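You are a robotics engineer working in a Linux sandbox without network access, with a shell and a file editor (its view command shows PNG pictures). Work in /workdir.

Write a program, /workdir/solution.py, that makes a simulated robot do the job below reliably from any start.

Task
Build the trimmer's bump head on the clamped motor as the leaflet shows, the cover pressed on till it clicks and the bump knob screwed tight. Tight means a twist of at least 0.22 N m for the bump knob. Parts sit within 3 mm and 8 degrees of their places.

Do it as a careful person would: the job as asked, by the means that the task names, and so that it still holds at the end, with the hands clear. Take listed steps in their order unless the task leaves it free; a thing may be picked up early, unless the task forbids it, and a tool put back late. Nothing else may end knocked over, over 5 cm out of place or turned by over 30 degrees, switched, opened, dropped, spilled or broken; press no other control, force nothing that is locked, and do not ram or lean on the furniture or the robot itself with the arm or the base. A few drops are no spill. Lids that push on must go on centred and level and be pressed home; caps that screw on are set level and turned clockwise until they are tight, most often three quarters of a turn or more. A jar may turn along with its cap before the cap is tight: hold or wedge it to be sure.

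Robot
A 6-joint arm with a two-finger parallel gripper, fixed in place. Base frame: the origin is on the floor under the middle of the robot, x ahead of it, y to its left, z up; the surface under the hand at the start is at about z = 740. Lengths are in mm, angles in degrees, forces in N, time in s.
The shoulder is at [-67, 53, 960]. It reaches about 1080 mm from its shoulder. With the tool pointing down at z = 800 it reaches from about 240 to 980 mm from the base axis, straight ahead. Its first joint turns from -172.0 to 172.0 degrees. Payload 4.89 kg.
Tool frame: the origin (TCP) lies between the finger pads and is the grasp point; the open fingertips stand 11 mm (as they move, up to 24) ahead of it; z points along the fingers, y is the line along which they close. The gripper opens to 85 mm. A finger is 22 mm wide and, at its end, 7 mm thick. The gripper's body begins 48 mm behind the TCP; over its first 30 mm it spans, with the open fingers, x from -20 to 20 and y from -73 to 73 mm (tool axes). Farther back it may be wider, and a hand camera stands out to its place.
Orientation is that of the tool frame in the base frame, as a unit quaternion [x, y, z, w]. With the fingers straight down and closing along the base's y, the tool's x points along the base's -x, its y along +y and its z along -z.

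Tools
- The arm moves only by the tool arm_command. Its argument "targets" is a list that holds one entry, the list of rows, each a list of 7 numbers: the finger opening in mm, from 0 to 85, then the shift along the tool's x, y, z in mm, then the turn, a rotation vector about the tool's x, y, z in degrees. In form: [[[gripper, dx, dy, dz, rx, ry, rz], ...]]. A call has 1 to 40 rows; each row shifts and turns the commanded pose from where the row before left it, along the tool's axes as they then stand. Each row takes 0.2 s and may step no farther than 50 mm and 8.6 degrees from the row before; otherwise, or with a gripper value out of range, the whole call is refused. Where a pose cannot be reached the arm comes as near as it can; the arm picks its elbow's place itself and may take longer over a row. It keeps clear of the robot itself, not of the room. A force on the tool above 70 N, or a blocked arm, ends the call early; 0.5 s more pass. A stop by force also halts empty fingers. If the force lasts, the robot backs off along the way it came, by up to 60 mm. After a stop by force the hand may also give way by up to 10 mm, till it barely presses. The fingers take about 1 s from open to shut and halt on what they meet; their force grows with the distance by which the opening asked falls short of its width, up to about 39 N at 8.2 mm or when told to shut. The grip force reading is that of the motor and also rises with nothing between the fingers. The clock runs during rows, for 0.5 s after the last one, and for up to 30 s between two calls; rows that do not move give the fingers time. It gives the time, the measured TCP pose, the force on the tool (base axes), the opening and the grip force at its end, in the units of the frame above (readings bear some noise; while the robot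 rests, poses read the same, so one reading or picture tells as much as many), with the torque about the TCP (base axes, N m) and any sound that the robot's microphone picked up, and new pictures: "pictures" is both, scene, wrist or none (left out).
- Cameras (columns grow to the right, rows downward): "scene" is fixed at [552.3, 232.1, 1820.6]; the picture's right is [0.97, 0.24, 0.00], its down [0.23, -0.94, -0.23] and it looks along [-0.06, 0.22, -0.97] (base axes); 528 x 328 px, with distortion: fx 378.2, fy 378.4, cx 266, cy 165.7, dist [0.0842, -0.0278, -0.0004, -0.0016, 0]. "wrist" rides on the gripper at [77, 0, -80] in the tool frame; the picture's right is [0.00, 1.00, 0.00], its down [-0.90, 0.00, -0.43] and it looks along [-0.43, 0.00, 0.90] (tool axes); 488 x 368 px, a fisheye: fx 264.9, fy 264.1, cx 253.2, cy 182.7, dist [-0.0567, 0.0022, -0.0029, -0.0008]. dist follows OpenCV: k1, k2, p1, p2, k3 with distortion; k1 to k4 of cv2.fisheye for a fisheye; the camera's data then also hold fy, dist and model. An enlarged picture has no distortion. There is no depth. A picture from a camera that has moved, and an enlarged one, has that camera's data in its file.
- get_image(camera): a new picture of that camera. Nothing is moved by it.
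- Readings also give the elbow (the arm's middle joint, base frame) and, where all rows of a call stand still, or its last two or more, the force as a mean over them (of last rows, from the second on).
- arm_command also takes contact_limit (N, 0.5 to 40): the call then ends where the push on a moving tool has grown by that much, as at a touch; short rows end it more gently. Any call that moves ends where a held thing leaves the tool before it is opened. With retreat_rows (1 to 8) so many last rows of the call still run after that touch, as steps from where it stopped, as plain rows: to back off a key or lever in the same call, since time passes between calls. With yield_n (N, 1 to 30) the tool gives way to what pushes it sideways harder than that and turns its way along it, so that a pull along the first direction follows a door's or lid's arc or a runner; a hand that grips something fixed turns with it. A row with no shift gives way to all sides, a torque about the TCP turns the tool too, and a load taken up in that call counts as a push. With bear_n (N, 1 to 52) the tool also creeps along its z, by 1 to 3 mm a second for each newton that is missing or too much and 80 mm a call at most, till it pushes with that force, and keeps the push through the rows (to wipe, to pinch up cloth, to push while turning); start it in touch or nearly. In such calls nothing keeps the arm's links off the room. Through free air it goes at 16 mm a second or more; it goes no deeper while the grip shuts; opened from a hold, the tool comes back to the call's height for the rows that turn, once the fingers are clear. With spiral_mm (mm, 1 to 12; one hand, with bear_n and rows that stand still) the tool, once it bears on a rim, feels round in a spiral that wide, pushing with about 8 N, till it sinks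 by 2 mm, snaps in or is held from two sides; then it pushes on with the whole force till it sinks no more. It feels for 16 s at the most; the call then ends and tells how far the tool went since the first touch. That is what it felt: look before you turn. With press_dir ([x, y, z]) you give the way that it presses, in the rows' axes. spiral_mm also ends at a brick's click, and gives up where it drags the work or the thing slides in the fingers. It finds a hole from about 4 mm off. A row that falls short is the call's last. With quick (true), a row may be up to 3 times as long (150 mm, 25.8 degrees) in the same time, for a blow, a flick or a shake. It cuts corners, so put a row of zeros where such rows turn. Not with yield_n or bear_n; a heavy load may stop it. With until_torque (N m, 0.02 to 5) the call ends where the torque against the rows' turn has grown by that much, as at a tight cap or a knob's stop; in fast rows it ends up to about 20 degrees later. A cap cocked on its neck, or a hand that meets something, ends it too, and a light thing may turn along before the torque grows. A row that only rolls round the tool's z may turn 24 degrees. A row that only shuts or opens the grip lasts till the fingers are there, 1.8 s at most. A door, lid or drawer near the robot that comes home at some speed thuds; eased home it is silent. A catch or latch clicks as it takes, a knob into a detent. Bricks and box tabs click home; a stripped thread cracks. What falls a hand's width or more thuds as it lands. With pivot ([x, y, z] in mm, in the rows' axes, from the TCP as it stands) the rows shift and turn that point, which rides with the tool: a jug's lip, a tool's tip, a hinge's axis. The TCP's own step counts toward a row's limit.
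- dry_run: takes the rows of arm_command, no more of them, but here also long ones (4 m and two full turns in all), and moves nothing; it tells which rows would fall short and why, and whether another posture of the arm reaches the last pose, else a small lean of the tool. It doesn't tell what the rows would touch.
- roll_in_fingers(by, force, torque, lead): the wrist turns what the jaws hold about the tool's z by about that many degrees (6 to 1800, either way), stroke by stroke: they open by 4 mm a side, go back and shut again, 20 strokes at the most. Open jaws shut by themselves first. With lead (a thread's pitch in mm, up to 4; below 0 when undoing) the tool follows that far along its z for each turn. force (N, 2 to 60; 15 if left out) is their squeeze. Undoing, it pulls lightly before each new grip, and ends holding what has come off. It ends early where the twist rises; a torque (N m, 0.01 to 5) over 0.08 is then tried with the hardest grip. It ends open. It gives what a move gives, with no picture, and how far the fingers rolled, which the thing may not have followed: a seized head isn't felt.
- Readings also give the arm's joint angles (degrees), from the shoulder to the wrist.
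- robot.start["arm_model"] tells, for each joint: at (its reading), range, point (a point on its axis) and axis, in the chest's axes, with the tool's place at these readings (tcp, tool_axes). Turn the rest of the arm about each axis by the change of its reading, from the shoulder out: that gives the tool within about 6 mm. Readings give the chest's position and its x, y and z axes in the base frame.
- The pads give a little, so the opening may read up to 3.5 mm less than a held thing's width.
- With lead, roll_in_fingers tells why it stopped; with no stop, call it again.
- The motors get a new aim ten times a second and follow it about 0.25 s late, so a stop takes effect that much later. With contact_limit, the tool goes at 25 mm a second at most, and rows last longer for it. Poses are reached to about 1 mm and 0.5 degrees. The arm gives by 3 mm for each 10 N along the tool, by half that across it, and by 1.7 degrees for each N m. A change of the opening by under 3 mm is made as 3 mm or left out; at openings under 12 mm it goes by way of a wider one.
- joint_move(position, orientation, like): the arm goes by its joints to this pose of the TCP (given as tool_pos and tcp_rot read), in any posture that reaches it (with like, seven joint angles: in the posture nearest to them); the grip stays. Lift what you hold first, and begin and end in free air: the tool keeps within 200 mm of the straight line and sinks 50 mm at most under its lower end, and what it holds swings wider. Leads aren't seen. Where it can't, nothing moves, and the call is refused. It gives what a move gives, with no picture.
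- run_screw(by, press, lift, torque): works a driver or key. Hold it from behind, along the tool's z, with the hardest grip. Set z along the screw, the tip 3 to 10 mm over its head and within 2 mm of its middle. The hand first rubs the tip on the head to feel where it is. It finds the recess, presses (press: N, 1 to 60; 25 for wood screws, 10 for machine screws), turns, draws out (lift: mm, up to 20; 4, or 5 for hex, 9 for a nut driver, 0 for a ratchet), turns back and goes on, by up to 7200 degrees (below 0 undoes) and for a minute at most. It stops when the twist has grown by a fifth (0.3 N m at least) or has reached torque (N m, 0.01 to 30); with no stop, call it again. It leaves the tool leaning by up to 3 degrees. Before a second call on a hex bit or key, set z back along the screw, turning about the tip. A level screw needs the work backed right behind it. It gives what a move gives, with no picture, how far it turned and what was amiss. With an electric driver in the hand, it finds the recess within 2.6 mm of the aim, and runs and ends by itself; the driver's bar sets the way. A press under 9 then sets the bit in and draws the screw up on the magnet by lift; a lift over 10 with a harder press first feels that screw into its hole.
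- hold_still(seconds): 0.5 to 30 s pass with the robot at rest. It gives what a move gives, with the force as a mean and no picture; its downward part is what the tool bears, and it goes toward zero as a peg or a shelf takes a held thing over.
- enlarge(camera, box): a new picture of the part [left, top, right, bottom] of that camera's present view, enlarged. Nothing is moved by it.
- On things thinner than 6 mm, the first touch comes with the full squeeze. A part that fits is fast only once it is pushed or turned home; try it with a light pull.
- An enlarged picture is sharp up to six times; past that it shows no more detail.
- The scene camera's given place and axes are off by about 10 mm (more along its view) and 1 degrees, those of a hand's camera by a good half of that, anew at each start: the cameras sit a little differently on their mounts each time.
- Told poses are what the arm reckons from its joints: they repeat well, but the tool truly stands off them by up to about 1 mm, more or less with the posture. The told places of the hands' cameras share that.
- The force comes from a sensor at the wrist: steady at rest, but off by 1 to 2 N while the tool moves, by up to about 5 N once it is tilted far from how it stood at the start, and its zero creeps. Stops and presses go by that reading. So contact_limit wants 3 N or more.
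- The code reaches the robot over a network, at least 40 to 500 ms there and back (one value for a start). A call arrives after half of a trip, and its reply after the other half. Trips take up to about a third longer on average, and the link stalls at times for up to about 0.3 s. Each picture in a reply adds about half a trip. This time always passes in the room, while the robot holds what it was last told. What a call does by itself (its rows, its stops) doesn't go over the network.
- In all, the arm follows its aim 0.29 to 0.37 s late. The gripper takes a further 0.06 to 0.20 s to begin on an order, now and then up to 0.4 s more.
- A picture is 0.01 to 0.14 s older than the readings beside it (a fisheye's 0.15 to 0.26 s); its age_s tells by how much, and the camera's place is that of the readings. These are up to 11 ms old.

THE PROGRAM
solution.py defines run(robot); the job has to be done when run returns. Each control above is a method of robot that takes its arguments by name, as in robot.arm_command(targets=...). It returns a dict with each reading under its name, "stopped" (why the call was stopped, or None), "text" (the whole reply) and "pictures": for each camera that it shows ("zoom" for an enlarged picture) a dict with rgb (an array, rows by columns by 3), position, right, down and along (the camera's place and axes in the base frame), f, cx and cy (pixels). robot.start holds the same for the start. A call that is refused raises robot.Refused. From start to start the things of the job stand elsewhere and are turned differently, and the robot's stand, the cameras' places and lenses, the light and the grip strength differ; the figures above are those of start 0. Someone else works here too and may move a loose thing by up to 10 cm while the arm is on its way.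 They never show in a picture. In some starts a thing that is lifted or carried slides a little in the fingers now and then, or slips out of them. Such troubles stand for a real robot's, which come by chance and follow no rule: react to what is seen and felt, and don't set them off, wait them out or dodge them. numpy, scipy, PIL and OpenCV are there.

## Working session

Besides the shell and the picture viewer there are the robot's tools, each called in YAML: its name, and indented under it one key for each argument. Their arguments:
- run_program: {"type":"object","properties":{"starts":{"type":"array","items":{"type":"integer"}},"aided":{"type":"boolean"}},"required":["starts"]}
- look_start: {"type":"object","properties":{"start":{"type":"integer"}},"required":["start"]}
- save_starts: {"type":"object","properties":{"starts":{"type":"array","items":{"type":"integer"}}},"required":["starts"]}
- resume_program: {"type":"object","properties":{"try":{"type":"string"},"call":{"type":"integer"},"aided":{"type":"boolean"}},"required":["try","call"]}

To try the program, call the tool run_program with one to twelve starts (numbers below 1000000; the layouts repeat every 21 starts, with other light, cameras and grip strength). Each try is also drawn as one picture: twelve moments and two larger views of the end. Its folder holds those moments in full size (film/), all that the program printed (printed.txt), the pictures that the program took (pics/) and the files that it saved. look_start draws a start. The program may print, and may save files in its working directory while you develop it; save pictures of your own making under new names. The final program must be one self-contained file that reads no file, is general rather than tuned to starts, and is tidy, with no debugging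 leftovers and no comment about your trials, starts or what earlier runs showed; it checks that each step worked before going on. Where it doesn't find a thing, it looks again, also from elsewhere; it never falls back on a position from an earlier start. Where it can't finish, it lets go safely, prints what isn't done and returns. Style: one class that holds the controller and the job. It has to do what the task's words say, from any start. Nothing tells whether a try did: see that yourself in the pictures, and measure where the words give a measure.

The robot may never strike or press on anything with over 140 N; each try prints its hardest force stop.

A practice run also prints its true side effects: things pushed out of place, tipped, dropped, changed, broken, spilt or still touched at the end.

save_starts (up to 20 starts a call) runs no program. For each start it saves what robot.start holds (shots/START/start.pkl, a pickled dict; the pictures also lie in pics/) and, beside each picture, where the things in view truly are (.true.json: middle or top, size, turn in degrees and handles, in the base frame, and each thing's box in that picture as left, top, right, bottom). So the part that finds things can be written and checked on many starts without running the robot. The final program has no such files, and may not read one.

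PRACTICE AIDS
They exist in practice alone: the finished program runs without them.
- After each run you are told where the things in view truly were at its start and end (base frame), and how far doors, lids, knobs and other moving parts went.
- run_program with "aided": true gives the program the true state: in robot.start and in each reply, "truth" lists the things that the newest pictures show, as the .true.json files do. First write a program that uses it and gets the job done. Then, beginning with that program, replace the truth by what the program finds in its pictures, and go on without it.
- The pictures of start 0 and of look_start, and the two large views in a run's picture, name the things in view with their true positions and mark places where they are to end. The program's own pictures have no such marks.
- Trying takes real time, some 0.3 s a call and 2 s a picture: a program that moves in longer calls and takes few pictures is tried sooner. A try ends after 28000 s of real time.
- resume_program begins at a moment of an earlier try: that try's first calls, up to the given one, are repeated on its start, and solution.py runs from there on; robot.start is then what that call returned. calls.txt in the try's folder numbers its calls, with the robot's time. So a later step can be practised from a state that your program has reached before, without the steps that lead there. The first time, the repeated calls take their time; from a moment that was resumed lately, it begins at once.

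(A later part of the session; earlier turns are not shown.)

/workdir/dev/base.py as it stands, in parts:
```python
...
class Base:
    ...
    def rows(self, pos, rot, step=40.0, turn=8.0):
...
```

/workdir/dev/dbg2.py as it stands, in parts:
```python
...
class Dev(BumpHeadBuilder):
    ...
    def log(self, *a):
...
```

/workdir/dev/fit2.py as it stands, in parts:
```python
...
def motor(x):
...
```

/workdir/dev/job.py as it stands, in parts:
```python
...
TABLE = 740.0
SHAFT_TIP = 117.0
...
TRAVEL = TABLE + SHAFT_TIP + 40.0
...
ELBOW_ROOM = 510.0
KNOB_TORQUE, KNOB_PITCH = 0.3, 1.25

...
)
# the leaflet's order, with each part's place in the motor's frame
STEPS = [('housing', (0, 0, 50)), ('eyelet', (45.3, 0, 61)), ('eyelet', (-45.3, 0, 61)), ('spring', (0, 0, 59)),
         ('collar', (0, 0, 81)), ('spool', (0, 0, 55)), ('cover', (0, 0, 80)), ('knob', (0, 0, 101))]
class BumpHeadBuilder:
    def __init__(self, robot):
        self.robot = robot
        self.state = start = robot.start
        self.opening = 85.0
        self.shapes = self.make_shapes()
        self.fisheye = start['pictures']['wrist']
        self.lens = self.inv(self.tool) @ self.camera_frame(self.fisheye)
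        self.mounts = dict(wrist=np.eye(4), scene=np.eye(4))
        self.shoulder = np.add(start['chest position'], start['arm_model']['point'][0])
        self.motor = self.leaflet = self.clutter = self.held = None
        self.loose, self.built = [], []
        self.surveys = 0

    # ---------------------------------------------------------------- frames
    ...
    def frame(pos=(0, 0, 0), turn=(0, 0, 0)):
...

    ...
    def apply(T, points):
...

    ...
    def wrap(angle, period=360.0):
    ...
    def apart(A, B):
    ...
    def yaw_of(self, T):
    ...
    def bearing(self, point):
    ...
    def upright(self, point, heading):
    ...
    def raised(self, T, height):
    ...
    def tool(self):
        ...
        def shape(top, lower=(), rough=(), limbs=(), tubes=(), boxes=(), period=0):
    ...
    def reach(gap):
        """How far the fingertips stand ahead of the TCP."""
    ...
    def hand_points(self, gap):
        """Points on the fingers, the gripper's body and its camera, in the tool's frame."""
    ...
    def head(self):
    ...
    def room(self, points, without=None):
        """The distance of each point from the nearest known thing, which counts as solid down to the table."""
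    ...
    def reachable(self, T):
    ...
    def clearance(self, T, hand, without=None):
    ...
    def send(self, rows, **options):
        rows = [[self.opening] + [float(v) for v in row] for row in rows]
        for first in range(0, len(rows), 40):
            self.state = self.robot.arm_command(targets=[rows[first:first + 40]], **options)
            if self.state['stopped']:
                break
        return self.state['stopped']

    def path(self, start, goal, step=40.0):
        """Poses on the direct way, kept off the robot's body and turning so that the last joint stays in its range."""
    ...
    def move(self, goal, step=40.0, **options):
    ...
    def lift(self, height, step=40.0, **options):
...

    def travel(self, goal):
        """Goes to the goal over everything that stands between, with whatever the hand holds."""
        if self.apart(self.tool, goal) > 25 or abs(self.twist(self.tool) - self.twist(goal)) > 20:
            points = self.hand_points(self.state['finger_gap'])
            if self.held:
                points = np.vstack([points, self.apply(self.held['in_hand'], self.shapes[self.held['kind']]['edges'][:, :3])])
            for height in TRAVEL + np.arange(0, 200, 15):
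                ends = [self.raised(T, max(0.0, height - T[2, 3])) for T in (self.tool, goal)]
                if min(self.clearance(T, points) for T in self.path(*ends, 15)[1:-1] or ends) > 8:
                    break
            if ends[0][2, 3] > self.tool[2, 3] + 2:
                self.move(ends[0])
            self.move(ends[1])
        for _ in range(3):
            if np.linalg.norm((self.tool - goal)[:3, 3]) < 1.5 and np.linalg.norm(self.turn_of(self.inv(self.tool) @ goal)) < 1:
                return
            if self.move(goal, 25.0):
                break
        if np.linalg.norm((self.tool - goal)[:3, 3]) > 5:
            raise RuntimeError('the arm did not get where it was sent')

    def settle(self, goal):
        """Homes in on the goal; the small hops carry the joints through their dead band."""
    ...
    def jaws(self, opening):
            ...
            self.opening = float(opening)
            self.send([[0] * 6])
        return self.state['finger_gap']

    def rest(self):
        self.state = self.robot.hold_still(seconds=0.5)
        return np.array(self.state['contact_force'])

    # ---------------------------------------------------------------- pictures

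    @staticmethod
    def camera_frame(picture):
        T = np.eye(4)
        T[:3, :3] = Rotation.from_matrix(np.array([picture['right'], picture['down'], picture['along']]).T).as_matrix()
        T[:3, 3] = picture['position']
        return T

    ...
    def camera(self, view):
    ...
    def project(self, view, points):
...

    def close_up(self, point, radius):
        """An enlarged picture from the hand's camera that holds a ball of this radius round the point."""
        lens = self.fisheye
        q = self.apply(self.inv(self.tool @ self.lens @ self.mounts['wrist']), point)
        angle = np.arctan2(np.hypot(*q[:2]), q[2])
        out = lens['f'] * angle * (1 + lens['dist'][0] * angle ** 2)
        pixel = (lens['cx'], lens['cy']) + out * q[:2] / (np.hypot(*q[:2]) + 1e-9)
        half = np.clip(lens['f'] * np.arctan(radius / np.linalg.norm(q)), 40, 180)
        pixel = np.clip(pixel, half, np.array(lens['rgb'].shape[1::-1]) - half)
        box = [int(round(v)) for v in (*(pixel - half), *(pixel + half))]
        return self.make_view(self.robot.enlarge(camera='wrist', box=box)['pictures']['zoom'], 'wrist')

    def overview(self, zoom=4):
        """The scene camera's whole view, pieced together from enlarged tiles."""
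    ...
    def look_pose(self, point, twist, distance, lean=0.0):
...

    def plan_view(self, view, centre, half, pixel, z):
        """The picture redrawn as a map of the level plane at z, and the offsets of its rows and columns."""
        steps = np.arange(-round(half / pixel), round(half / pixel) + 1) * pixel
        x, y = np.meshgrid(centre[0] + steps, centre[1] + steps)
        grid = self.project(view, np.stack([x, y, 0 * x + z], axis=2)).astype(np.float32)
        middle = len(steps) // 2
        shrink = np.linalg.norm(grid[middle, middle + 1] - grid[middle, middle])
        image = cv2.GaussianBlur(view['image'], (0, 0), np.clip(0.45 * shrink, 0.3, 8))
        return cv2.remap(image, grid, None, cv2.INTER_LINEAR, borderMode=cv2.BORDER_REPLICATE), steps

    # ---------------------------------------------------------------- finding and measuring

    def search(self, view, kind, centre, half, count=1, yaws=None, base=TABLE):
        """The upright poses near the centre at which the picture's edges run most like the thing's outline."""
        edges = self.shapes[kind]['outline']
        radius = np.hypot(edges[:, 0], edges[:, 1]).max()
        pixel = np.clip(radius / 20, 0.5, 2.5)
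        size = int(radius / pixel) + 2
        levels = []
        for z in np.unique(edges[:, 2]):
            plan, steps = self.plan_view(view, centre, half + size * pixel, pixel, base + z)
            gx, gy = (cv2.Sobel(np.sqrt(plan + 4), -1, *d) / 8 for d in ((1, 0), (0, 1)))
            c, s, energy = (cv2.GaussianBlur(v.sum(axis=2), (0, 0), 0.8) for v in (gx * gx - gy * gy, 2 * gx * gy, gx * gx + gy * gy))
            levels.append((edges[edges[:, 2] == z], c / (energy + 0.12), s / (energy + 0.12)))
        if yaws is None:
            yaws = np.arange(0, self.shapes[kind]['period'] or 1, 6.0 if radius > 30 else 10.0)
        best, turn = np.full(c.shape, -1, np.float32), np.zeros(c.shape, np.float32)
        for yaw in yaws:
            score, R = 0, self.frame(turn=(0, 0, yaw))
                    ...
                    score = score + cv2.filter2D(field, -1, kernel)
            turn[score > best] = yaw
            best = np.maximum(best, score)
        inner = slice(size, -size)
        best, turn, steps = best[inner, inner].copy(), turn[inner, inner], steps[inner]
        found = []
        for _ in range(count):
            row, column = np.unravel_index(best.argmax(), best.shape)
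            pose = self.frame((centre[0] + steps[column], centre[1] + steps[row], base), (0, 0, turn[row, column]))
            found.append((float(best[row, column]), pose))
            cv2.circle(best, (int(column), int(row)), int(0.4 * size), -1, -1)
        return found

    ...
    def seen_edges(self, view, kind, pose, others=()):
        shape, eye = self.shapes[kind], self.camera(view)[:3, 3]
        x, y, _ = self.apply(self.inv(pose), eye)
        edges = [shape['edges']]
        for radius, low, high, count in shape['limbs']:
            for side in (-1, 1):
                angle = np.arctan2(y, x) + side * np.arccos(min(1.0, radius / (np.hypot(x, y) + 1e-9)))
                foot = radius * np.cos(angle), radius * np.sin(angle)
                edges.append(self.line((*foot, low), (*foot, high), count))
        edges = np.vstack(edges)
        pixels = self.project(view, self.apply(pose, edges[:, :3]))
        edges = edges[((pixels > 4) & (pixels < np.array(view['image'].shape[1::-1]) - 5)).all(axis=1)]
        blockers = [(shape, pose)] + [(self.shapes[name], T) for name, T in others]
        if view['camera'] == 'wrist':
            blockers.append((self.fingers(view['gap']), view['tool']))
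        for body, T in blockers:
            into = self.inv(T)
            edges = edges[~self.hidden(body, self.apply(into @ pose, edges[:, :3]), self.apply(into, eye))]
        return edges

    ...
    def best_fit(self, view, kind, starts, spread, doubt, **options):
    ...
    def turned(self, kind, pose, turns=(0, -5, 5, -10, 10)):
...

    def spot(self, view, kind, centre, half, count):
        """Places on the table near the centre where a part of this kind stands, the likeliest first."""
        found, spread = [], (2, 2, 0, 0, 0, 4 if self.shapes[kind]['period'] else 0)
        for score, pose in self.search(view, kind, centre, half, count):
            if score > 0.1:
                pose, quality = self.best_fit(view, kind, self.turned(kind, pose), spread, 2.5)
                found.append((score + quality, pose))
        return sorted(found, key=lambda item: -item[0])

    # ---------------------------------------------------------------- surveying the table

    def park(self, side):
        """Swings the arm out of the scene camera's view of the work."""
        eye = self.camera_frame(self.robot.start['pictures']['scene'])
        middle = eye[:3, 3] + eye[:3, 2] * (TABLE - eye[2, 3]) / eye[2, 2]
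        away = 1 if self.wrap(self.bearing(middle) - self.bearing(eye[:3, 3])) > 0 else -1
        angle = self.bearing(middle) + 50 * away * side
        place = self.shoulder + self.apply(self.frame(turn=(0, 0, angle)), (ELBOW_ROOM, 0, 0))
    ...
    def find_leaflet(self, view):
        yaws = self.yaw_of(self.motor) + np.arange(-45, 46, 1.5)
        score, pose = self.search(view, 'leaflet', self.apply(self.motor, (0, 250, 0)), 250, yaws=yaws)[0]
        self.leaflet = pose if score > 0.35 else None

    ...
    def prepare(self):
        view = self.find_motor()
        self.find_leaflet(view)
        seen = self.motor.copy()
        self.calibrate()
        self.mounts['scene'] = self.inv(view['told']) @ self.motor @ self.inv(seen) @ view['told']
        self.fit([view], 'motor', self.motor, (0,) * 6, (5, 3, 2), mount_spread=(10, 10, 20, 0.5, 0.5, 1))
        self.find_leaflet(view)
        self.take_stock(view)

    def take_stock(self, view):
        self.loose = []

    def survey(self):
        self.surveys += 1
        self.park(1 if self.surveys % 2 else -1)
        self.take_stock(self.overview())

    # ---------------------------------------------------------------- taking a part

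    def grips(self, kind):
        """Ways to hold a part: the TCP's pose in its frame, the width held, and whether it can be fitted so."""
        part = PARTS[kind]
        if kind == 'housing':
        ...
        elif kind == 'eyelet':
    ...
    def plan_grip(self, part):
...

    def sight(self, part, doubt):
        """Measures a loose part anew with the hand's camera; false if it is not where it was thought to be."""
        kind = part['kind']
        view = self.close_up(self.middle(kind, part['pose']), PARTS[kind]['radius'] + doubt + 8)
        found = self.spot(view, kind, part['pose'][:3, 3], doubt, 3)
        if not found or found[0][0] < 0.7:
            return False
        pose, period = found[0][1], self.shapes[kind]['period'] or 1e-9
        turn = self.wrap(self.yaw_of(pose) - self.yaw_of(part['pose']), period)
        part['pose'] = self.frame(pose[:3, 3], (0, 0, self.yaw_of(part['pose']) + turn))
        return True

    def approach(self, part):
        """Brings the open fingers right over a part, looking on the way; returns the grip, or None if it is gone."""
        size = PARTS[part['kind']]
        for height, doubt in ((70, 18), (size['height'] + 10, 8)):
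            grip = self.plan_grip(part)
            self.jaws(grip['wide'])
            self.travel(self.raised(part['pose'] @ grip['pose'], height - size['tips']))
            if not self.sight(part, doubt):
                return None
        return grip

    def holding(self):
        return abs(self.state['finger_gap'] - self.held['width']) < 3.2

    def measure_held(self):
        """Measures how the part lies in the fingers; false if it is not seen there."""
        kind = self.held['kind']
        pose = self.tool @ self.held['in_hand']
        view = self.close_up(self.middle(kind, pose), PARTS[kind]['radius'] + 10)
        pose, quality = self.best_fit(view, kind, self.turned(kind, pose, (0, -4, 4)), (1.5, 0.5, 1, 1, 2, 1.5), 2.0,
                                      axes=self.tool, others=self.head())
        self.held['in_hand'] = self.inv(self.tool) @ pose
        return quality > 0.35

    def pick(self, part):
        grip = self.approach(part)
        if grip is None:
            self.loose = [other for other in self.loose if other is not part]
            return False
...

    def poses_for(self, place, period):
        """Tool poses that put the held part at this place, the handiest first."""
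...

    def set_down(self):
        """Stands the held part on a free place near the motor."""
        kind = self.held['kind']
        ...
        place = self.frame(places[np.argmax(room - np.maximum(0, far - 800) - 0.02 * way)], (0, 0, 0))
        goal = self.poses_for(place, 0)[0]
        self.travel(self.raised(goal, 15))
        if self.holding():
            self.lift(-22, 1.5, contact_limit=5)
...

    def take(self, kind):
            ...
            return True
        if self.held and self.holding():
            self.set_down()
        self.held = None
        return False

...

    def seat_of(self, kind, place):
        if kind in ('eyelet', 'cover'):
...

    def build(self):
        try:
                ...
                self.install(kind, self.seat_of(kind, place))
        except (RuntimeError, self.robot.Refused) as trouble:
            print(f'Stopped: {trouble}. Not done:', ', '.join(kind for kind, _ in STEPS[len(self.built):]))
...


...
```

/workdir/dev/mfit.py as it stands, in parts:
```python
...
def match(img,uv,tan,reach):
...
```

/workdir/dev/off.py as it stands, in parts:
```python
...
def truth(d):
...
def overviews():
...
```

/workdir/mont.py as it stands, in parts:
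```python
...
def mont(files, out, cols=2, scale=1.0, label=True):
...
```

View /workdir/v/plans.png

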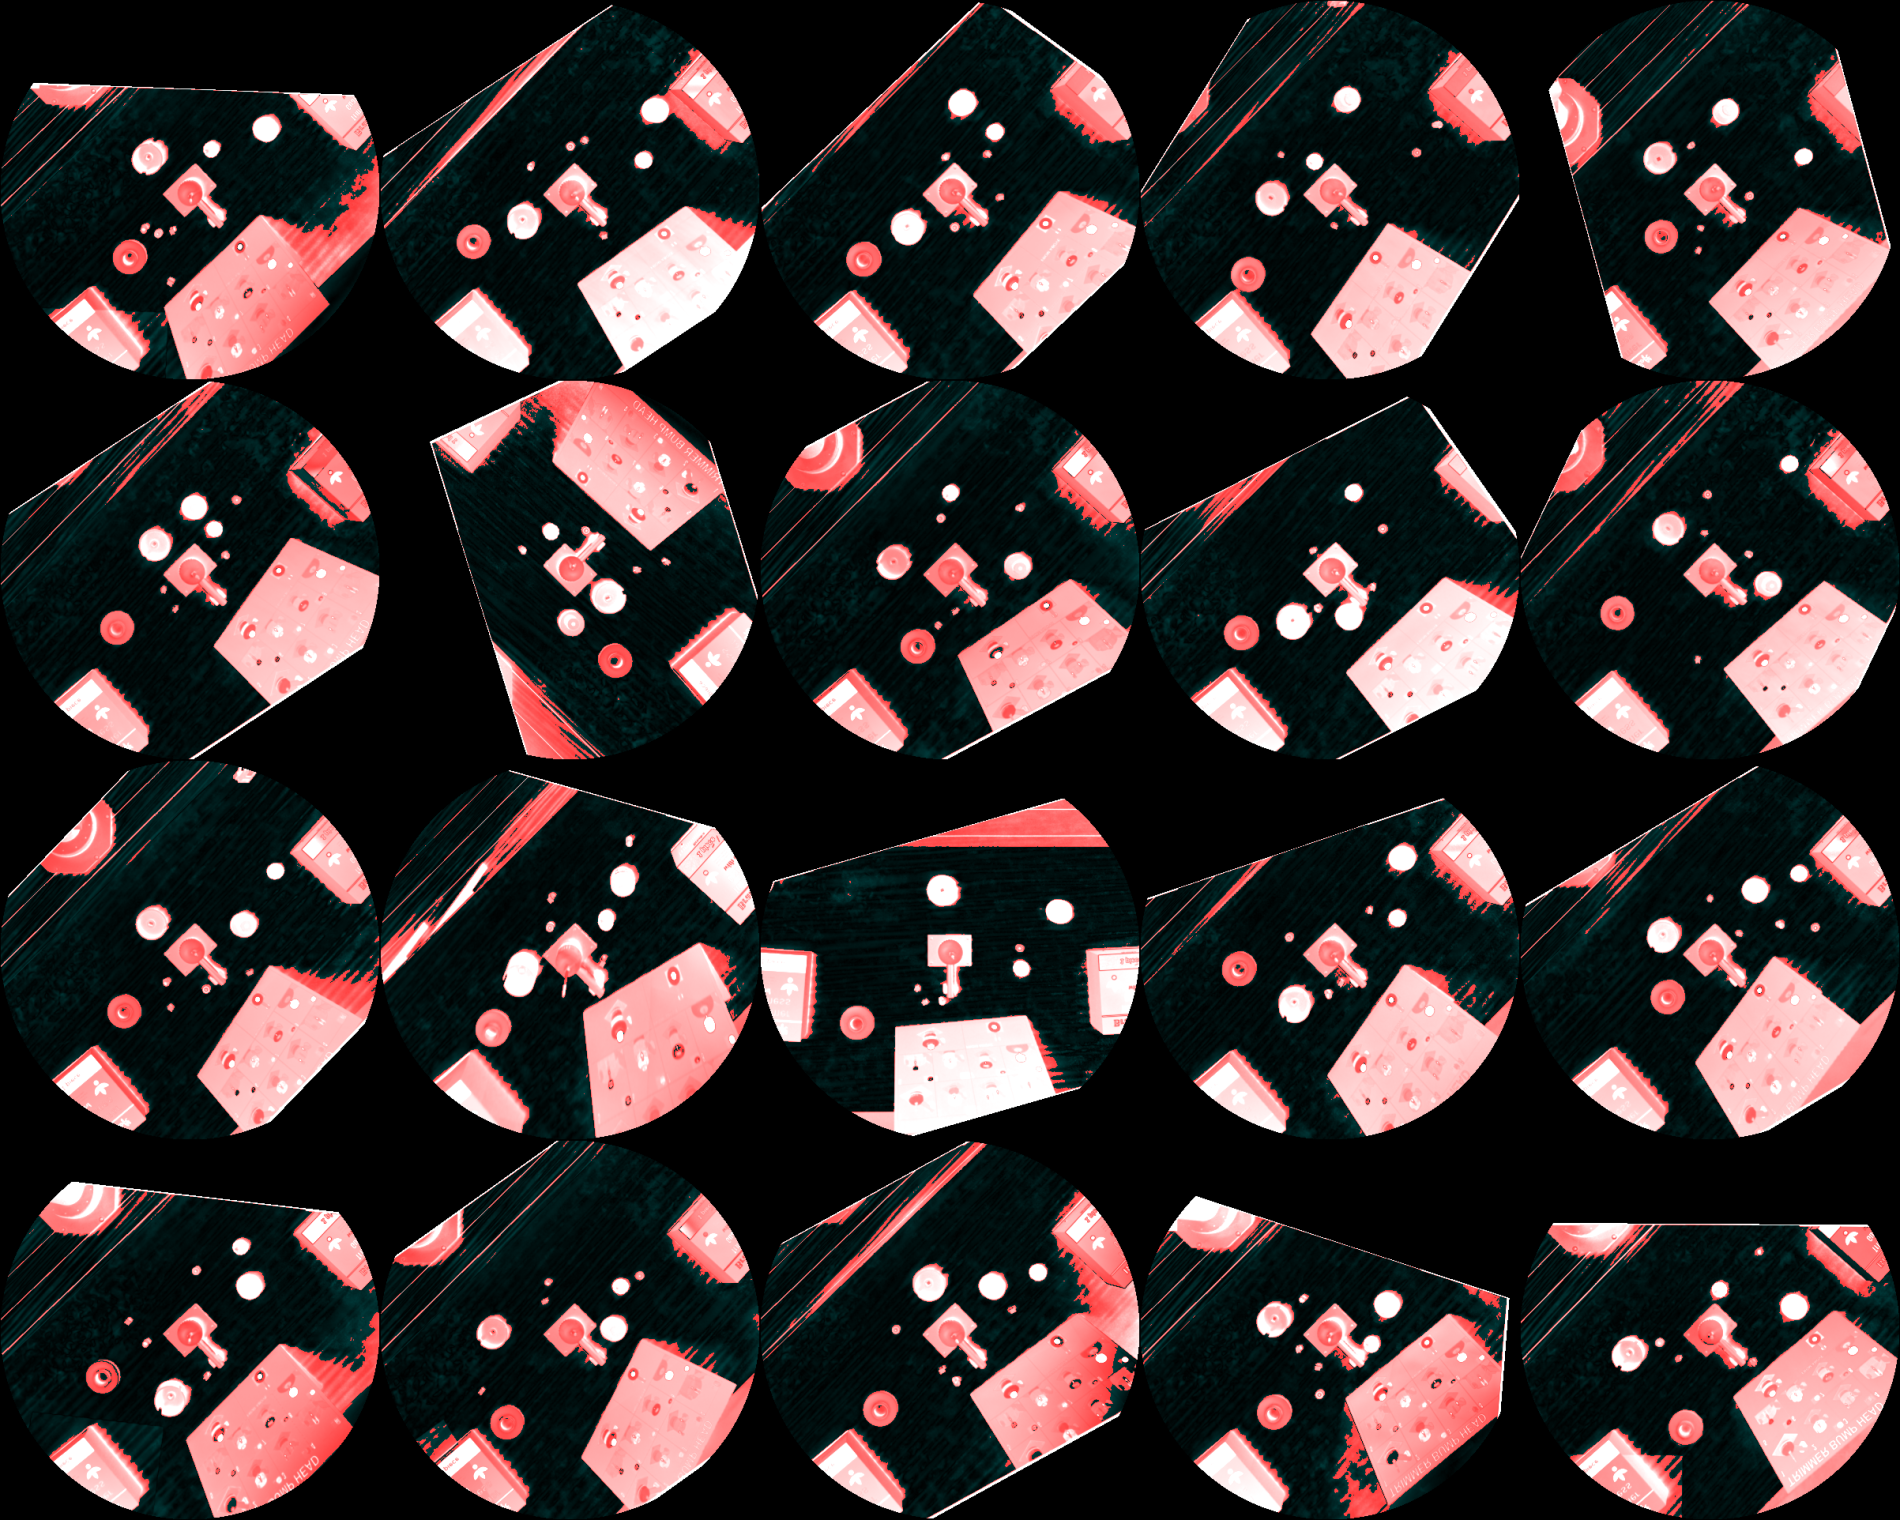

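```bash
cd /workdir; cp dev/job.py dev/job_v1.py; python3 - <<'EOF'
s = open('dev/job.py').read()
def rep(a, b):
    global s
    assert s.count(a) == 1, (s.count(a), a)
    s = s.replace(a, b)
def between(a, b, new):
    global s
    i, j = s.index(a), s.index(b)
    assert i < j
    s = s[:i] + new + s[j:]

between('KNOB_TORQUE, KNOB_PITCH', "# the leaflet's order", '''KNOB_TORQUE, KNOB_PITCH = 0.33, 1.25

# tips: height of the fingertips on the part; width: opening that holds it; wide: opening on the way to it;
# tint: the way in which its red, green and blue differ from the table's
PARTS = dict(
    cover=dict(radius=52.6, height=19.0, tips=9.5, width=49.0, wide=62.0, tint=(1, 1, 1)),
    housing=dict(radius=47.5, height=36.0, tips=23.0, width=5.2, wide=20.0, tint=(-1, -1, 0)),
    spool=dict(radius=38.0, height=46.0, tips=27.0, width=36.8, wide=52.0, tint=(-1, -1, 0)),
    knob=dict(radius=23.0, height=25.0, tips=4.0, width=45.8, wide=58.0, tint=(1, -1, 0)),
    eyelet=dict(radius=10.5, height=16.5, tips=7.0, width=12.0, wide=24.0, tint=(0, 0, 0)),
    collar=dict(radius=12.0, height=8.0, tips=1.5, width=23.9, wide=36.0, tint=(0, 1, -1)),
    spring=dict(radius=9.6, height=21.5, tips=8.0, width=19.6, wide=32.0, tint=(0, -1, 1)),
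)
''')
rep('''self.clutter = self.held = None
        self.loose, self.built = [], []
        self.surveys = 0
''', '''self.clutter = self.held = self.last_place = None
        self.loose, self.built = [], []
''')
rep('''            self.state = self.robot.arm_command(targets=[rows[first:first + 40]], **options)
            if self.state['stopped']:
''', '''            self.state = self.robot.arm_command(targets=[rows[first:first + 40]], **options)
            if self.held and not self.holding():
                self.last_place, self.held = (self.tool @ self.held['in_hand'])[:3, 3], None
                raise InterruptedError('the part slipped out of the fingers')
            if self.state['stopped']:
''')
rep("def travel(self, goal):", "def travel(self, goal, **options):")
rep("if self.move(goal, 25.0):", "if self.move(goal, 25.0, **options):")
rep("raise RuntimeError('the arm did not get where it was sent')", "raise InterruptedError('the arm did not get where it was sent')")
between("    def plan_view(", "    # ---------------------------------------------------------------- finding and measuring", '''    def go_and_look(self, point, distance, radius, twist=0.0):
        """A picture of the point from the first pose near the wanted one that the arm can safely take, or None."""
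        hand = self.hand_points(85)
        for turn in (0, 40, -40, 90, -90):
            for lean in (0, -15, -30, 15):
                goal = self.look_pose(point, twist + turn, distance, lean)
                if self.reachable(goal) and self.clearance(goal, hand) > 12:
                    self.travel(goal)
                    self.jaws(85)
                    return self.close_up(point, radius)
        return None

    def plan_view(self, view, centre, half, pixel, z):
        """The picture redrawn as a map of the level plane at z, and the offsets of its rows and columns."""
        steps = np.arange(-round(half / pixel), round(half / pixel) + 1) * pixel
        x, y = np.meshgrid(centre[0] + steps, centre[1] + steps)
        grid = self.project(view, np.stack([x, y, 0 * x + z], axis=2)).astype(np.float32)
        middle = len(steps) // 2
        shrink = np.linalg.norm(grid[middle, middle + 1] - grid[middle, middle])
        image = cv2.GaussianBlur(view['image'], (0, 0), np.clip(0.45 * shrink, 0.3, 8))
        return cv2.remap(image, grid, None, cv2.INTER_LINEAR, borderMode=cv2.BORDER_REPLICATE), steps

    def table_map(self, view, centre, half):
        """A grid of points on the table, how their colours differ from the wood's, and by how many deviations."""
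        plan, steps = self.plan_view(view, centre, half, 2.5, TABLE)
        x, y = np.meshgrid(steps, steps)
        points = np.stack([centre[0] + x, centre[1] + y, 0 * x + TABLE], axis=2)
        seen = self.in_picture(view, points) & (np.hypot(x, y) < half)
        terms = np.stack([(x / half) ** i * (y / half) ** j for i in range(4) for j in range(4 - i)], axis=2)
        colour = np.log(plan + 8)
        cast = np.ptp(colour - np.median(colour[seen], axis=0), axis=2)
        wood = seen & (cast <= np.median(cast[seen]))
        for _ in range(7):
            odd = colour - terms @ np.linalg.lstsq(terms[wood][::5], colour[wood][::5], rcond=None)[0]
            strange = np.sqrt((odd @ self.inv(np.cov(odd[wood].T) + 1.5e-4 * np.eye(3)) * odd).sum(axis=2))
            wood = seen & (strange < 3)
        return points, odd, strange * seen

''')
rep('''    def close_up(self, point, radius):''', '''    def in_picture(self, view, points):
        pixels = self.project(view, points)
        return ((pixels > 4) & (pixels < np.array(view['image'].shape[1::-1]) - 5)).all(axis=-1)

    def close_up(self, point, radius):''')
rep('''        pixels = self.project(view, self.apply(pose, edges[:, :3]))
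        edges = edges[((pixels > 4) & (pixels < np.array(view['image'].shape[1::-1]) - 5)).all(axis=1)]
''', '''        edges = edges[self.in_picture(view, self.apply(pose, edges[:, :3]))]
''')
rep("def search(self, view, kind, centre, half, count=1, yaws=None, base=TABLE):", "def search(self, view, kind, centre, half, count=1, yaws=None):")
rep("pixel, base + z)", "pixel, centre[2] + z)")
rep("centre[1] + steps[row], base)", "centre[1] + steps[row], centre[2])")
between("    def spot(", "    # ---------------------------------------------------------------- surveying", '''    def spot(self, view, kind, centre, half, count, likely=lambda pose: True):
        """The merit and pose of the best match for a part that stands near the centre."""
        aloft = float(centre[2] > TABLE + 20)
        spread = (2, 2, 3 * aloft, 4 * aloft, 4 * aloft, 4 if self.shapes[kind]['period'] else 0)
        places = [(score, pose) for score, pose in self.search(view, kind, centre, half, count) if score > 0.2 and likely(pose)]
        best = 0.0, None
        for score, pose in places[:4]:
            pose, quality = self.best_fit(view, kind, self.turned(kind, pose), spread, 2.5 + aloft)
            best = max(best, (score + quality, pose), key=lambda match: match[0])
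        return best

''')
rep("self.leaflet = pose if score > 0.35 else None", "self.leaflet = pose if score > 0.65 else None")
between("        self.take_stock(view)\n", "    # ---------------------------------------------------------------- taking a part", '''        self.take_stock(view, self.motor[:3, 3], 500)
        self.find_clutter(view)

    def missing(self, kind):
        return sum(name == kind for name, _ in STEPS) > sum(part['kind'] == kind for part in self.loose + self.built)

    def take_stock(self, view, centre, half):
        """Looks on the table round the centre for the parts whose places are not known."""
        centre = (*centre[:2], TABLE)
        points, odd, strange = self.table_map(view, centre, half + 100)
        for kind, size in PARTS.items():
            def likely(pose):
                away = np.hypot(*np.moveaxis(points[..., :2] - pose[:2, 3], 2, 0)) - size['radius']
                body, ring = (away < 0) & (strange > 5), (away > 12) & (away < 22)
                return (self.room(pose[None, :3, 3])[0] > 0.5 * size['radius'] and body.sum() > 0.5 * (away < 0).sum()
                        and np.mean(strange[ring] > 8) < 0.65 and np.median(odd[body], axis=0) @ size['tint'] >= 0)

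            while self.missing(kind):
                merit, pose = self.spot(view, kind, centre, half, 60, likely)
                if merit < 1.05:
                    break
                self.loose.append(dict(kind=kind, pose=pose))

    def find_clutter(self, view):
        """Maps the large things on the table that are no part of the job."""
        points, _, strange = self.table_map(view, self.motor[:3, 3], 650)
        _, labels, stats, _ = cv2.connectedComponentsWithStats(cv2.erode(np.uint8(strange > 9), np.ones((3, 3))))
        points = points[(labels > 0) & (stats[labels, cv2.CC_STAT_AREA] > 1000)]
        for z in (0, 20, 45, 80, 110):
            rays = self.camera(view)[:3, 3] - points
            points = points[self.room(points + z * rays / rays[:, 2:]) > 15]
        self.clutter = cKDTree(points[:, :2]) if len(points) else None

    def scan(self, place):
        view = self.go_and_look((*place[:2], TABLE), 310, 200)
        if view:
            self.take_stock(view, place, 170)

    def look_on_head(self, kind, seat):
        """Looks for a part that has stuck above its seat."""
        view = self.go_and_look(self.apply(self.motor, (0, 0, 85)), 200, 85)
        heights = np.arange(seat[2, 3], TABLE + SHAFT_TIP, 5)
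        merit, pose = max((self.spot(view, kind, (*seat[:2, 3], z), 8, 1) for z in heights), key=lambda match: match[0])
        if merit > 1.1:
            self.loose.append(dict(kind=kind, pose=pose))

    def find(self, kind, seat):
        """A loose part of this kind: looked for where it last was, then all over the table."""
        last = self.motor[:3, 3] if self.last_place is None else self.last_place
        places = self.apply(self.motor, [(x, y, 0) for x in range(-400, 401, 200) for y in (-230, -50, 130)])
        looks = [lambda: self.scan(last)]
        if self.last_place is not None and np.hypot(*(last - seat[:3, 3])[:2]) < 60:
            looks.append(lambda: self.look_on_head(kind, seat))
        looks += [lambda side=side: self.survey(side) for side in (1, -1)]
        looks += [lambda place=place: self.scan(place) for place in sorted(places, key=lambda p: np.linalg.norm(p - last))]
        for look in [lambda: None] + looks:
            look()
            for part in self.loose:
                if part['kind'] == kind:
                    return part
        raise RuntimeError(f'the {kind} was not found')

    def survey(self, side):
        self.park(side)
        self.take_stock(self.overview(), self.motor[:3, 3], 520)

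''')
between("    def sight(", "    def poses_for(", '''    def sight(self, part, doubt):
        """Measures a loose part anew with the hand's camera; false if it is not where it was thought to be."""
        kind, before = part['kind'], part['pose']
        view = self.close_up(self.middle(kind, before), PARTS[kind]['radius'] + doubt + 6)
        merit, pose = self.spot(view, kind, before[:3, 3], doubt, 3)
        if merit < 0.95:
            return False
        turn = self.wrap(self.yaw_of(pose) - self.yaw_of(before), self.shapes[kind]['period'] or 1e-9)
        part['pose'] = pose @ self.frame(turn=(0, 0, self.yaw_of(before) + turn - self.yaw_of(pose)))
        return True

    def approach(self, part):
        """Brings the open fingers right over a part, looking on the way; returns the grip, or None if it is gone."""
        size, near = PARTS[part['kind']], False
        for _ in range(6):
            grip, before = self.plan_grip(part), part['pose']
            self.jaws(grip['wide'])
            goal = self.raised(before @ grip['pose'], (size['height'] + 10 if near else 70) - size['tips'])
            self.travel(goal, **(dict(contact_limit=8) if near else {}))
            if not self.sight(part, 10 if near else 22):
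                break
            if near and self.apart(before, part['pose']) < 3:
                return grip
            near = self.apart(before, part['pose']) < 15
        return None

    def holding(self):
        return abs(self.state['finger_gap'] - self.held['width']) < 3.2 and 'left the tool' not in str(self.state['stopped'])

    def squared(self, kind, in_hand):
        """The pose in the fingers once their pads have centred and squared the part."""
        if kind == 'housing':
            return in_hand
        place, axis, side = in_hand[:3, 3] * (1, 0, 1), in_hand[:3, 2] * (1, 0, 1), in_hand[:3, 0]
        if kind == 'eyelet':
            side = side * ((0, 1, 0) if abs(side[1]) > 0.7 else (1, 0, 1))
        T = self.frame(place)
        T[:3, :3] = Rotation.align_vectors([axis, side], [(0, 0, 1), (1, 0, 0)], [1000, 1])[0].as_matrix()
        return T

    def measure_held(self):
        """Measures how the part lies in the fingers; false if it is not seen there."""
        kind, in_hand = self.held['kind'], self.held['in_hand']
        view = self.close_up(self.middle(kind, self.tool @ in_hand), PARTS[kind]['radius'] + 12)
        spread = (1.5, 0.5, 1, 1, 2, 1.5) if kind == 'housing' else (1.5, 0, 1, 0, 2, 0)
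        options = dict(axes=self.tool, others=self.head())
        starts = self.turned(kind, self.tool @ in_hand, (0, -4, 4) if kind == 'housing' else (0,))
        pose, quality = self.best_fit(view, kind, starts, spread, 2.0, **options)
        if quality < self.held.get('quality', 0.6) - 0.15:
            starts = [self.tool @ self.frame((x, 0, z), (0, turn, 0)) @ in_hand
                      for x in (-3, 0, 3) for z in (-3, 0, 3, 6) for turn in (-8, 0, 8)]
            slid = self.best_fit(view, kind, starts, spread, 2.0, **options)
            pose, quality = slid if slid[1] > quality + 0.1 else (pose, quality)
        self.held.update(in_hand=self.inv(self.tool) @ pose, quality=quality)
        return quality > 0.25

    def pick(self, part):
        """Tries once to take hold of a loose part and lift it."""
        kind = part['kind']
        grip = self.approach(part)
        self.loose, self.last_place = [other for other in self.loose if other is not part], part['pose'][:3, 3]
        if grip is None:
            return False
        goal = part['pose'] @ grip['pose']
        self.settle(self.raised(goal, self.tool[2, 3] - goal[2, 3]))
        self.move(goal, 4.0, contact_limit=6)
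        if self.tool[2, 3] < goal[2, 3] + 2.5 and abs(self.jaws(0) - grip['width']) < 3.2:
            self.held = dict(grip, kind=kind, in_hand=self.squared(kind, self.inv(self.tool) @ part['pose']))
            on_head = self.apart(part['pose'], self.motor) < 55 and part['pose'][2, 3] > TABLE + 20
            self.lift(TABLE + SHAFT_TIP + 8 - part['pose'][2, 3] if on_head else 25, 8.0)
            return self.measure_held()
        self.jaws(grip['wide'])
        self.lift(60, 10.0)
        return False

    def let_go(self, rise=50):
        """Takes the load off, opens the fingers a little and draws them up."""
        push = self.state['contact_force'][2]
        if push > 3:
            self.lift(0.3 * (push - 2), 1.0)
        held, self.held = self.held, None
        self.last_place = (self.tool @ held['in_hand'])[:3, 3]
        self.jaws(held['width'] + (5 if held['kind'] == 'eyelet' else 9))
        self.lift(rise, 10.0)

''')
between("        self.travel(self.raised(goal, 15))", "    def seat_of(", '''        self.travel(self.raised(goal, 25))
        self.lift(-34, 1.5, contact_limit=5)
        self.let_go()
        self.loose.append(dict(kind=kind, pose=place @ self.frame(turn=(0, 0, heading))))

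    # ---------------------------------------------------------------- fitting a part

    def height_over(self, seat):
        return (self.tool @ self.held['in_hand'])[2, 3] - seat[2, 3]

    def hover(self, seat):
        """Holds the part level over its seat; returns the seat, turned as the part is, or None if it is not seen."""
        kind = self.held['kind']
        seat = self.poses_for(seat, self.shapes[kind]['period'])[0] @ self.held['in_hand']
        over = self.raised(seat, self.motor[2, 3] + (92 if kind == 'eyelet' else SHAFT_TIP + 6) - seat[2, 3])
        self.travel(self.raised(over @ self.inv(self.held['in_hand']), 8))
        if not self.measure_held():
            return None
        self.settle(over @ self.inv(self.held['in_hand']))
        return seat

    def lower(self, seat, slack):
        """Lowers the held part by touch, feeling round where it catches; true once it is seen down on its seat."""
        ring = [(radius * np.cos(angle), radius * np.sin(angle), 0) for radius, count in ((0.7, 6), (1.4, 8))
                for angle in np.arange(count) * 2 * np.pi / count]
        centre, tries = seat, [(0, 0, 0)] * 2 + ring
        while tries:
            shift, before = tries.pop(0), self.height_over(seat)
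            goal = self.frame(shift) @ centre @ self.inv(self.held['in_hand'])
            if len(tries) <= len(ring):
                self.lift(2.5, 2.5)
                self.settle(self.raised(goal, before + 2.5))
            self.move(self.raised(goal, -4), 1.2, contact_limit=4.5)
            if self.height_over(seat) < slack:
                self.measure_held()
                pose = self.tool @ self.held['in_hand']
                return self.height_over(seat) < slack and self.apart(pose, seat) < 2.5 and pose[2, 2] > np.cos(np.radians(6))
            if self.height_over(seat) < before - 4:
                centre, tries = self.frame(shift) @ centre, [(0, 0, 0)] + ring
        return False

    def press_cover(self):
        """Presses the cover down till it clicks."""
        for _ in range(16):
            self.lift(-1.5, 0.5)
            if any(sound in str(self.state.get('heard')) for sound in ('snap', 'click')):
                return True
            if self.state['contact_force'][2] > 48:
                break
        return False

    def screw_knob(self, seat):
        """Starts the knob on its thread, then turns it stroke by stroke till it is down and tight."""
        pivot = [float(v) for v in self.held['in_hand'][:2, 3]] + [0.0]
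        self.send([[0] * 6] * 3, bear_n=5)
        self.send([[0, 0, 0, 0, 0, 8]] * 16, bear_n=5, until_torque=KNOB_TORQUE, pivot=pivot)
        self.let_go(rise=0.1)
        grip = self.upright((*seat[:2, 3], seat[2, 3] + PARTS['knob']['tips'] + self.reach(46)), self.bearing(seat[:3, 3]))
        for _ in range(8):
            self.jaws(60)
            self.settle(self.raised(grip, np.clip(self.tool[2, 3] - 0.8 - grip[2, 3], 0, 8)))
            self.state = self.robot.roll_in_fingers(by=720, force=20, torque=KNOB_TORQUE, lead=KNOB_PITCH)
            self.opening = self.state['finger_gap']
            if self.state['stopped'] and self.knob_is_tight(grip):
                self.lift(50, 10.0)
                return True
        self.lift(50, 10.0)
        return False

    def knob_is_tight(self, grip):
        """Turns the knob on in small steps with the hardest grip and reads the twist that it bears."""
        self.settle(grip)
        zero, twists = np.mean([self.twist_felt() for _ in range(2)]), []
        self.jaws(0)
        for _ in range(10):
            self.send([[0, 0, 0, 0, 0, 1]] * 2)
            twists = sorted(twists + [self.twist_felt() - zero for _ in range(5)])
            if twists[-4] > KNOB_TORQUE:
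                break
        self.jaws(60)
        return twists[-4] > KNOB_TORQUE

    def inspect(self, kind, seat):
        """The part's measured pose if it is seen at its seat, else None."""
        spread = (1, 1, 1, 1, 1, 2 if self.shapes[kind]['period'] else 0)
        for twist in (0, 70, -70):
            view = self.go_and_look(self.middle(kind, seat), 200, PARTS[kind]['radius'] + 10, twist)
            pose, quality = self.best_fit(view, kind, self.turned(kind, seat, (0, -4, 4)), spread, 2.0, others=self.head())
            if quality > 0.35 and np.linalg.norm((pose - seat)[:3, 3]) < 2.8:
                return pose
        return None

    def put_on(self, kind, seat):
        """Fits the held part and lets it go; false if it would not go home."""
        for _ in range(2):
            place = self.hover(seat)
            if place is None:
                break
            if self.lower(place, dict(cover=5, knob=10).get(kind, 3)):
                if kind == 'knob':
                    return self.screw_knob(seat)
                if kind != 'cover' or self.press_cover():
                    self.let_go()
                    return True
            self.lift(self.motor[2, 3] + SHAFT_TIP + 8 - seat[2, 3] - self.height_over(seat), 5.0)
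        return False

    def install(self, kind, seat):
        for _ in range(10):
            done = False
            try:
                if self.held:
                    self.set_down()
                done = self.pick(self.find(kind, seat)) and self.held['proper'] and self.put_on(kind, seat)
            except InterruptedError as trouble:
                print(f'Trouble with the {kind}: {trouble}.')
                self.lift(max(20.0, TRAVEL - self.tool[2, 3]), 10.0)
            fell_home = kind not in ('cover', 'knob') and not self.held and np.hypot(*(self.last_place - seat[:3, 3])[:2]) < 30
            pose = self.inspect(kind, seat) if done or fell_home else None
            if pose is not None:
                self.built.append(dict(kind=kind, pose=pose))
                self.last_place = None
                return
        raise RuntimeError(f'the {kind} could not be fitted')

''')
rep('''        goal = self.poses_for(place, 0)[0]
''', '''        goal = self.poses_for(place, 0)[0]
        heading = self.yaw_of(goal @ self.held['in_hand'])
''')
between("    def rest(self):", "    # ---------------------------------------------------------------- pictures", '''    def twist_felt(self):
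        self.state = self.robot.hold_still(seconds=0.5)
        return self.state['torque'][2]

''')
rep("except (RuntimeError, self.robot.Refused) as trouble:", "except (RuntimeError, InterruptedError, self.robot.Refused) as trouble:")
rep('''            if self.held and self.holding():
                self.set_down()
        self.lift(max''', '''            if self.held:
                self.set_down()
        self.lift(max''')
open('dev/job.py', 'w').write(s)
EOF
cat > dev/t9.py <<'EOF'
from off import *
sys.path.insert(0,'.')
from mont import mont
ims=[]
for n,b,v in overviews():
    T=truth(v); t0=time.time()
    k=[t for kk,t in T if kk=='cover'][0]['centre']; P=b.search(v,'cover',(*k[:2],740),40)[0][1]; d=P[:2,3]-k[:2]
    b.take_stock(v,b.motor[:3,3],500)
    out=[]
    for p in b.loose:
        near=min(T,key=lambda kt:np.hypot(*(p['pose'][:2,3]-d-kt[1]['centre'][:2])))
        out.append('%s%s%.0f'%(p['kind'][:3],'' if near[0]==p['kind'] else '!!!',np.hypot(*(p['pose'][:2,3]-d-near[1]['centre'][:2]))))
    t1=time.time()
    b.find_clutter(v)
    # false merits: hide each found part from the search by keeping it known, and ask for one more
    fal=[]
    b.missing=lambda kind:True
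    orig=b.spot
    def spot(*a):
        m,P=orig(*a); fal.append('%.2f'%m); return 0,None
    b.spot=spot; cl=b.clutter; b.clutter=None; b.take_stock(v,b.motor[:3,3],500); b.clutter=cl
    print(n,len(b.loose),*out,'%.0fs'%(t1-t0),'false',*fal,flush=True)
    im,steps=b.plan_view(v,b.motor[:3,3],650,3.4,740); im=im[...,::-1].astype(np.uint8).copy()
    for q in b.clutter.data[::7]: cv2.circle(im,tuple(((q-b.motor[:2,3]+650)/3.4).astype(int).tolist()),0,(255,0,0))
    ims.append(im)
mont(ims,'v/plans.png',5)
EOF
python3 dev/t9.py
```

```text
42 8 cov1 hou10 spo15 kno12 eye5 eye5 col4 spr4 15s false 0.57 0.66 0.65 0.00 1.07 0.00 1.38
43 8 cov1 hou3 spo6 kno4 eye5 eye4 col4 spr5 14s false 0.54 0.50 0.47 0.00 1.09 0.00 0.00
44 8 cov1 hou5 spo10 kno10 eye9 eye8 col7 spr7 14s false 0.48 0.00 0.54 0.00 1.13 0.00 0.00
45 8 cov1 hou3 spo5 kno4 eye4 eye3 col5 spr5 14s false 0.52 0.00 0.47 0.70 1.14 0.00 1.26
46 8 cov1 hou5 spo10 kno12 eye3 eye3 col7 spr7 14s false 0.51 0.57 0.46 0.00 0.89 0.00 0.00
47 8 cov0 hou2 spo2 kno2 eye2 eye1 col3 spr2 14s false 0.48 0.00 0.46 0.00 1.16 0.00 0.00
48 8 cov1 hou3 spo2 kno6 eye4 eye6 col6 spr4 14s false 0.71 0.64 0.52 0.00 1.06 0.00 0.00
49 8 cov2 hou5 spo7 kno8 eye3 eye3 col7 spr11 13s false 0.52 0.62 0.57 0.00 1.04 0.00 1.38
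50 8 cov1 hou4 spo8 kno12 eye6 eye11 col14 spr6 14s false 0.57 0.50 0.57 0.00 1.06 0.00 0.00
51 8 cov1 hou3 spo5 kno6 eye2 eye3 col5 spr3 14s false 0.61 0.67 0.46 0.00 1.09 0.00 1.17
52 8 cov1 hou5 spo8 kno10 eye7 eye2 col4 spr3 14s false 0.56 0.68 0.55 0.69 1.08 0.00 1.35
53 8 cov2 hou3 spo6 kno6 eye6 eye4 col5 spr7 14s false 0.63 0.62 0.50 0.00 0.97 0.00 0.91
54 8 cov0 hou7 spo16 kno10 eye4 eye4 col11 spr5 14s false 0.53 0.00 0.40 0.00 0.97 0.00 0.00
55 8 cov0 hou2 spo5 kno4 eye3 eye3 col2 spr3 13s false 0.68 0.00 0.54 0.77 1.05 0.00 1.09
56 8 cov1 hou5 spo7 kno8 eye5 eye6 col6 spr6 14s false 0.55 0.00 0.47 0.00 1.14 0.00 0.00
57 8 cov1 hou6 spo16 kno16 eye5 eye10 col13 spr6 14s false 0.55 0.63 0.52 0.00 1.07 0.00 1.30
58 8 cov1 hou2 spo1 kno3 eye0 eye0 col5 spr1 15s false 0.64 0.58 0.66 0.00 1.10 0.00 0.00
59 8 cov2 hou13 spo15 kno16 eye13 eye8 col9 spr8 15s false 0.59 0.51 0.49 0.69 1.03 0.00 0.00
60 8 cov1 hou4 spo1 kno2 eye2 eye2 col1 spr3 15s false 0.62 0.54 0.57 0.00 1.09 0.00 0.94
61 8 cov1 hou4 spo2 kno4 eye2 eye3 col3 spr4 14s false 0.60 0.67 0.47 0.00 0.00 0.00 0.00
```

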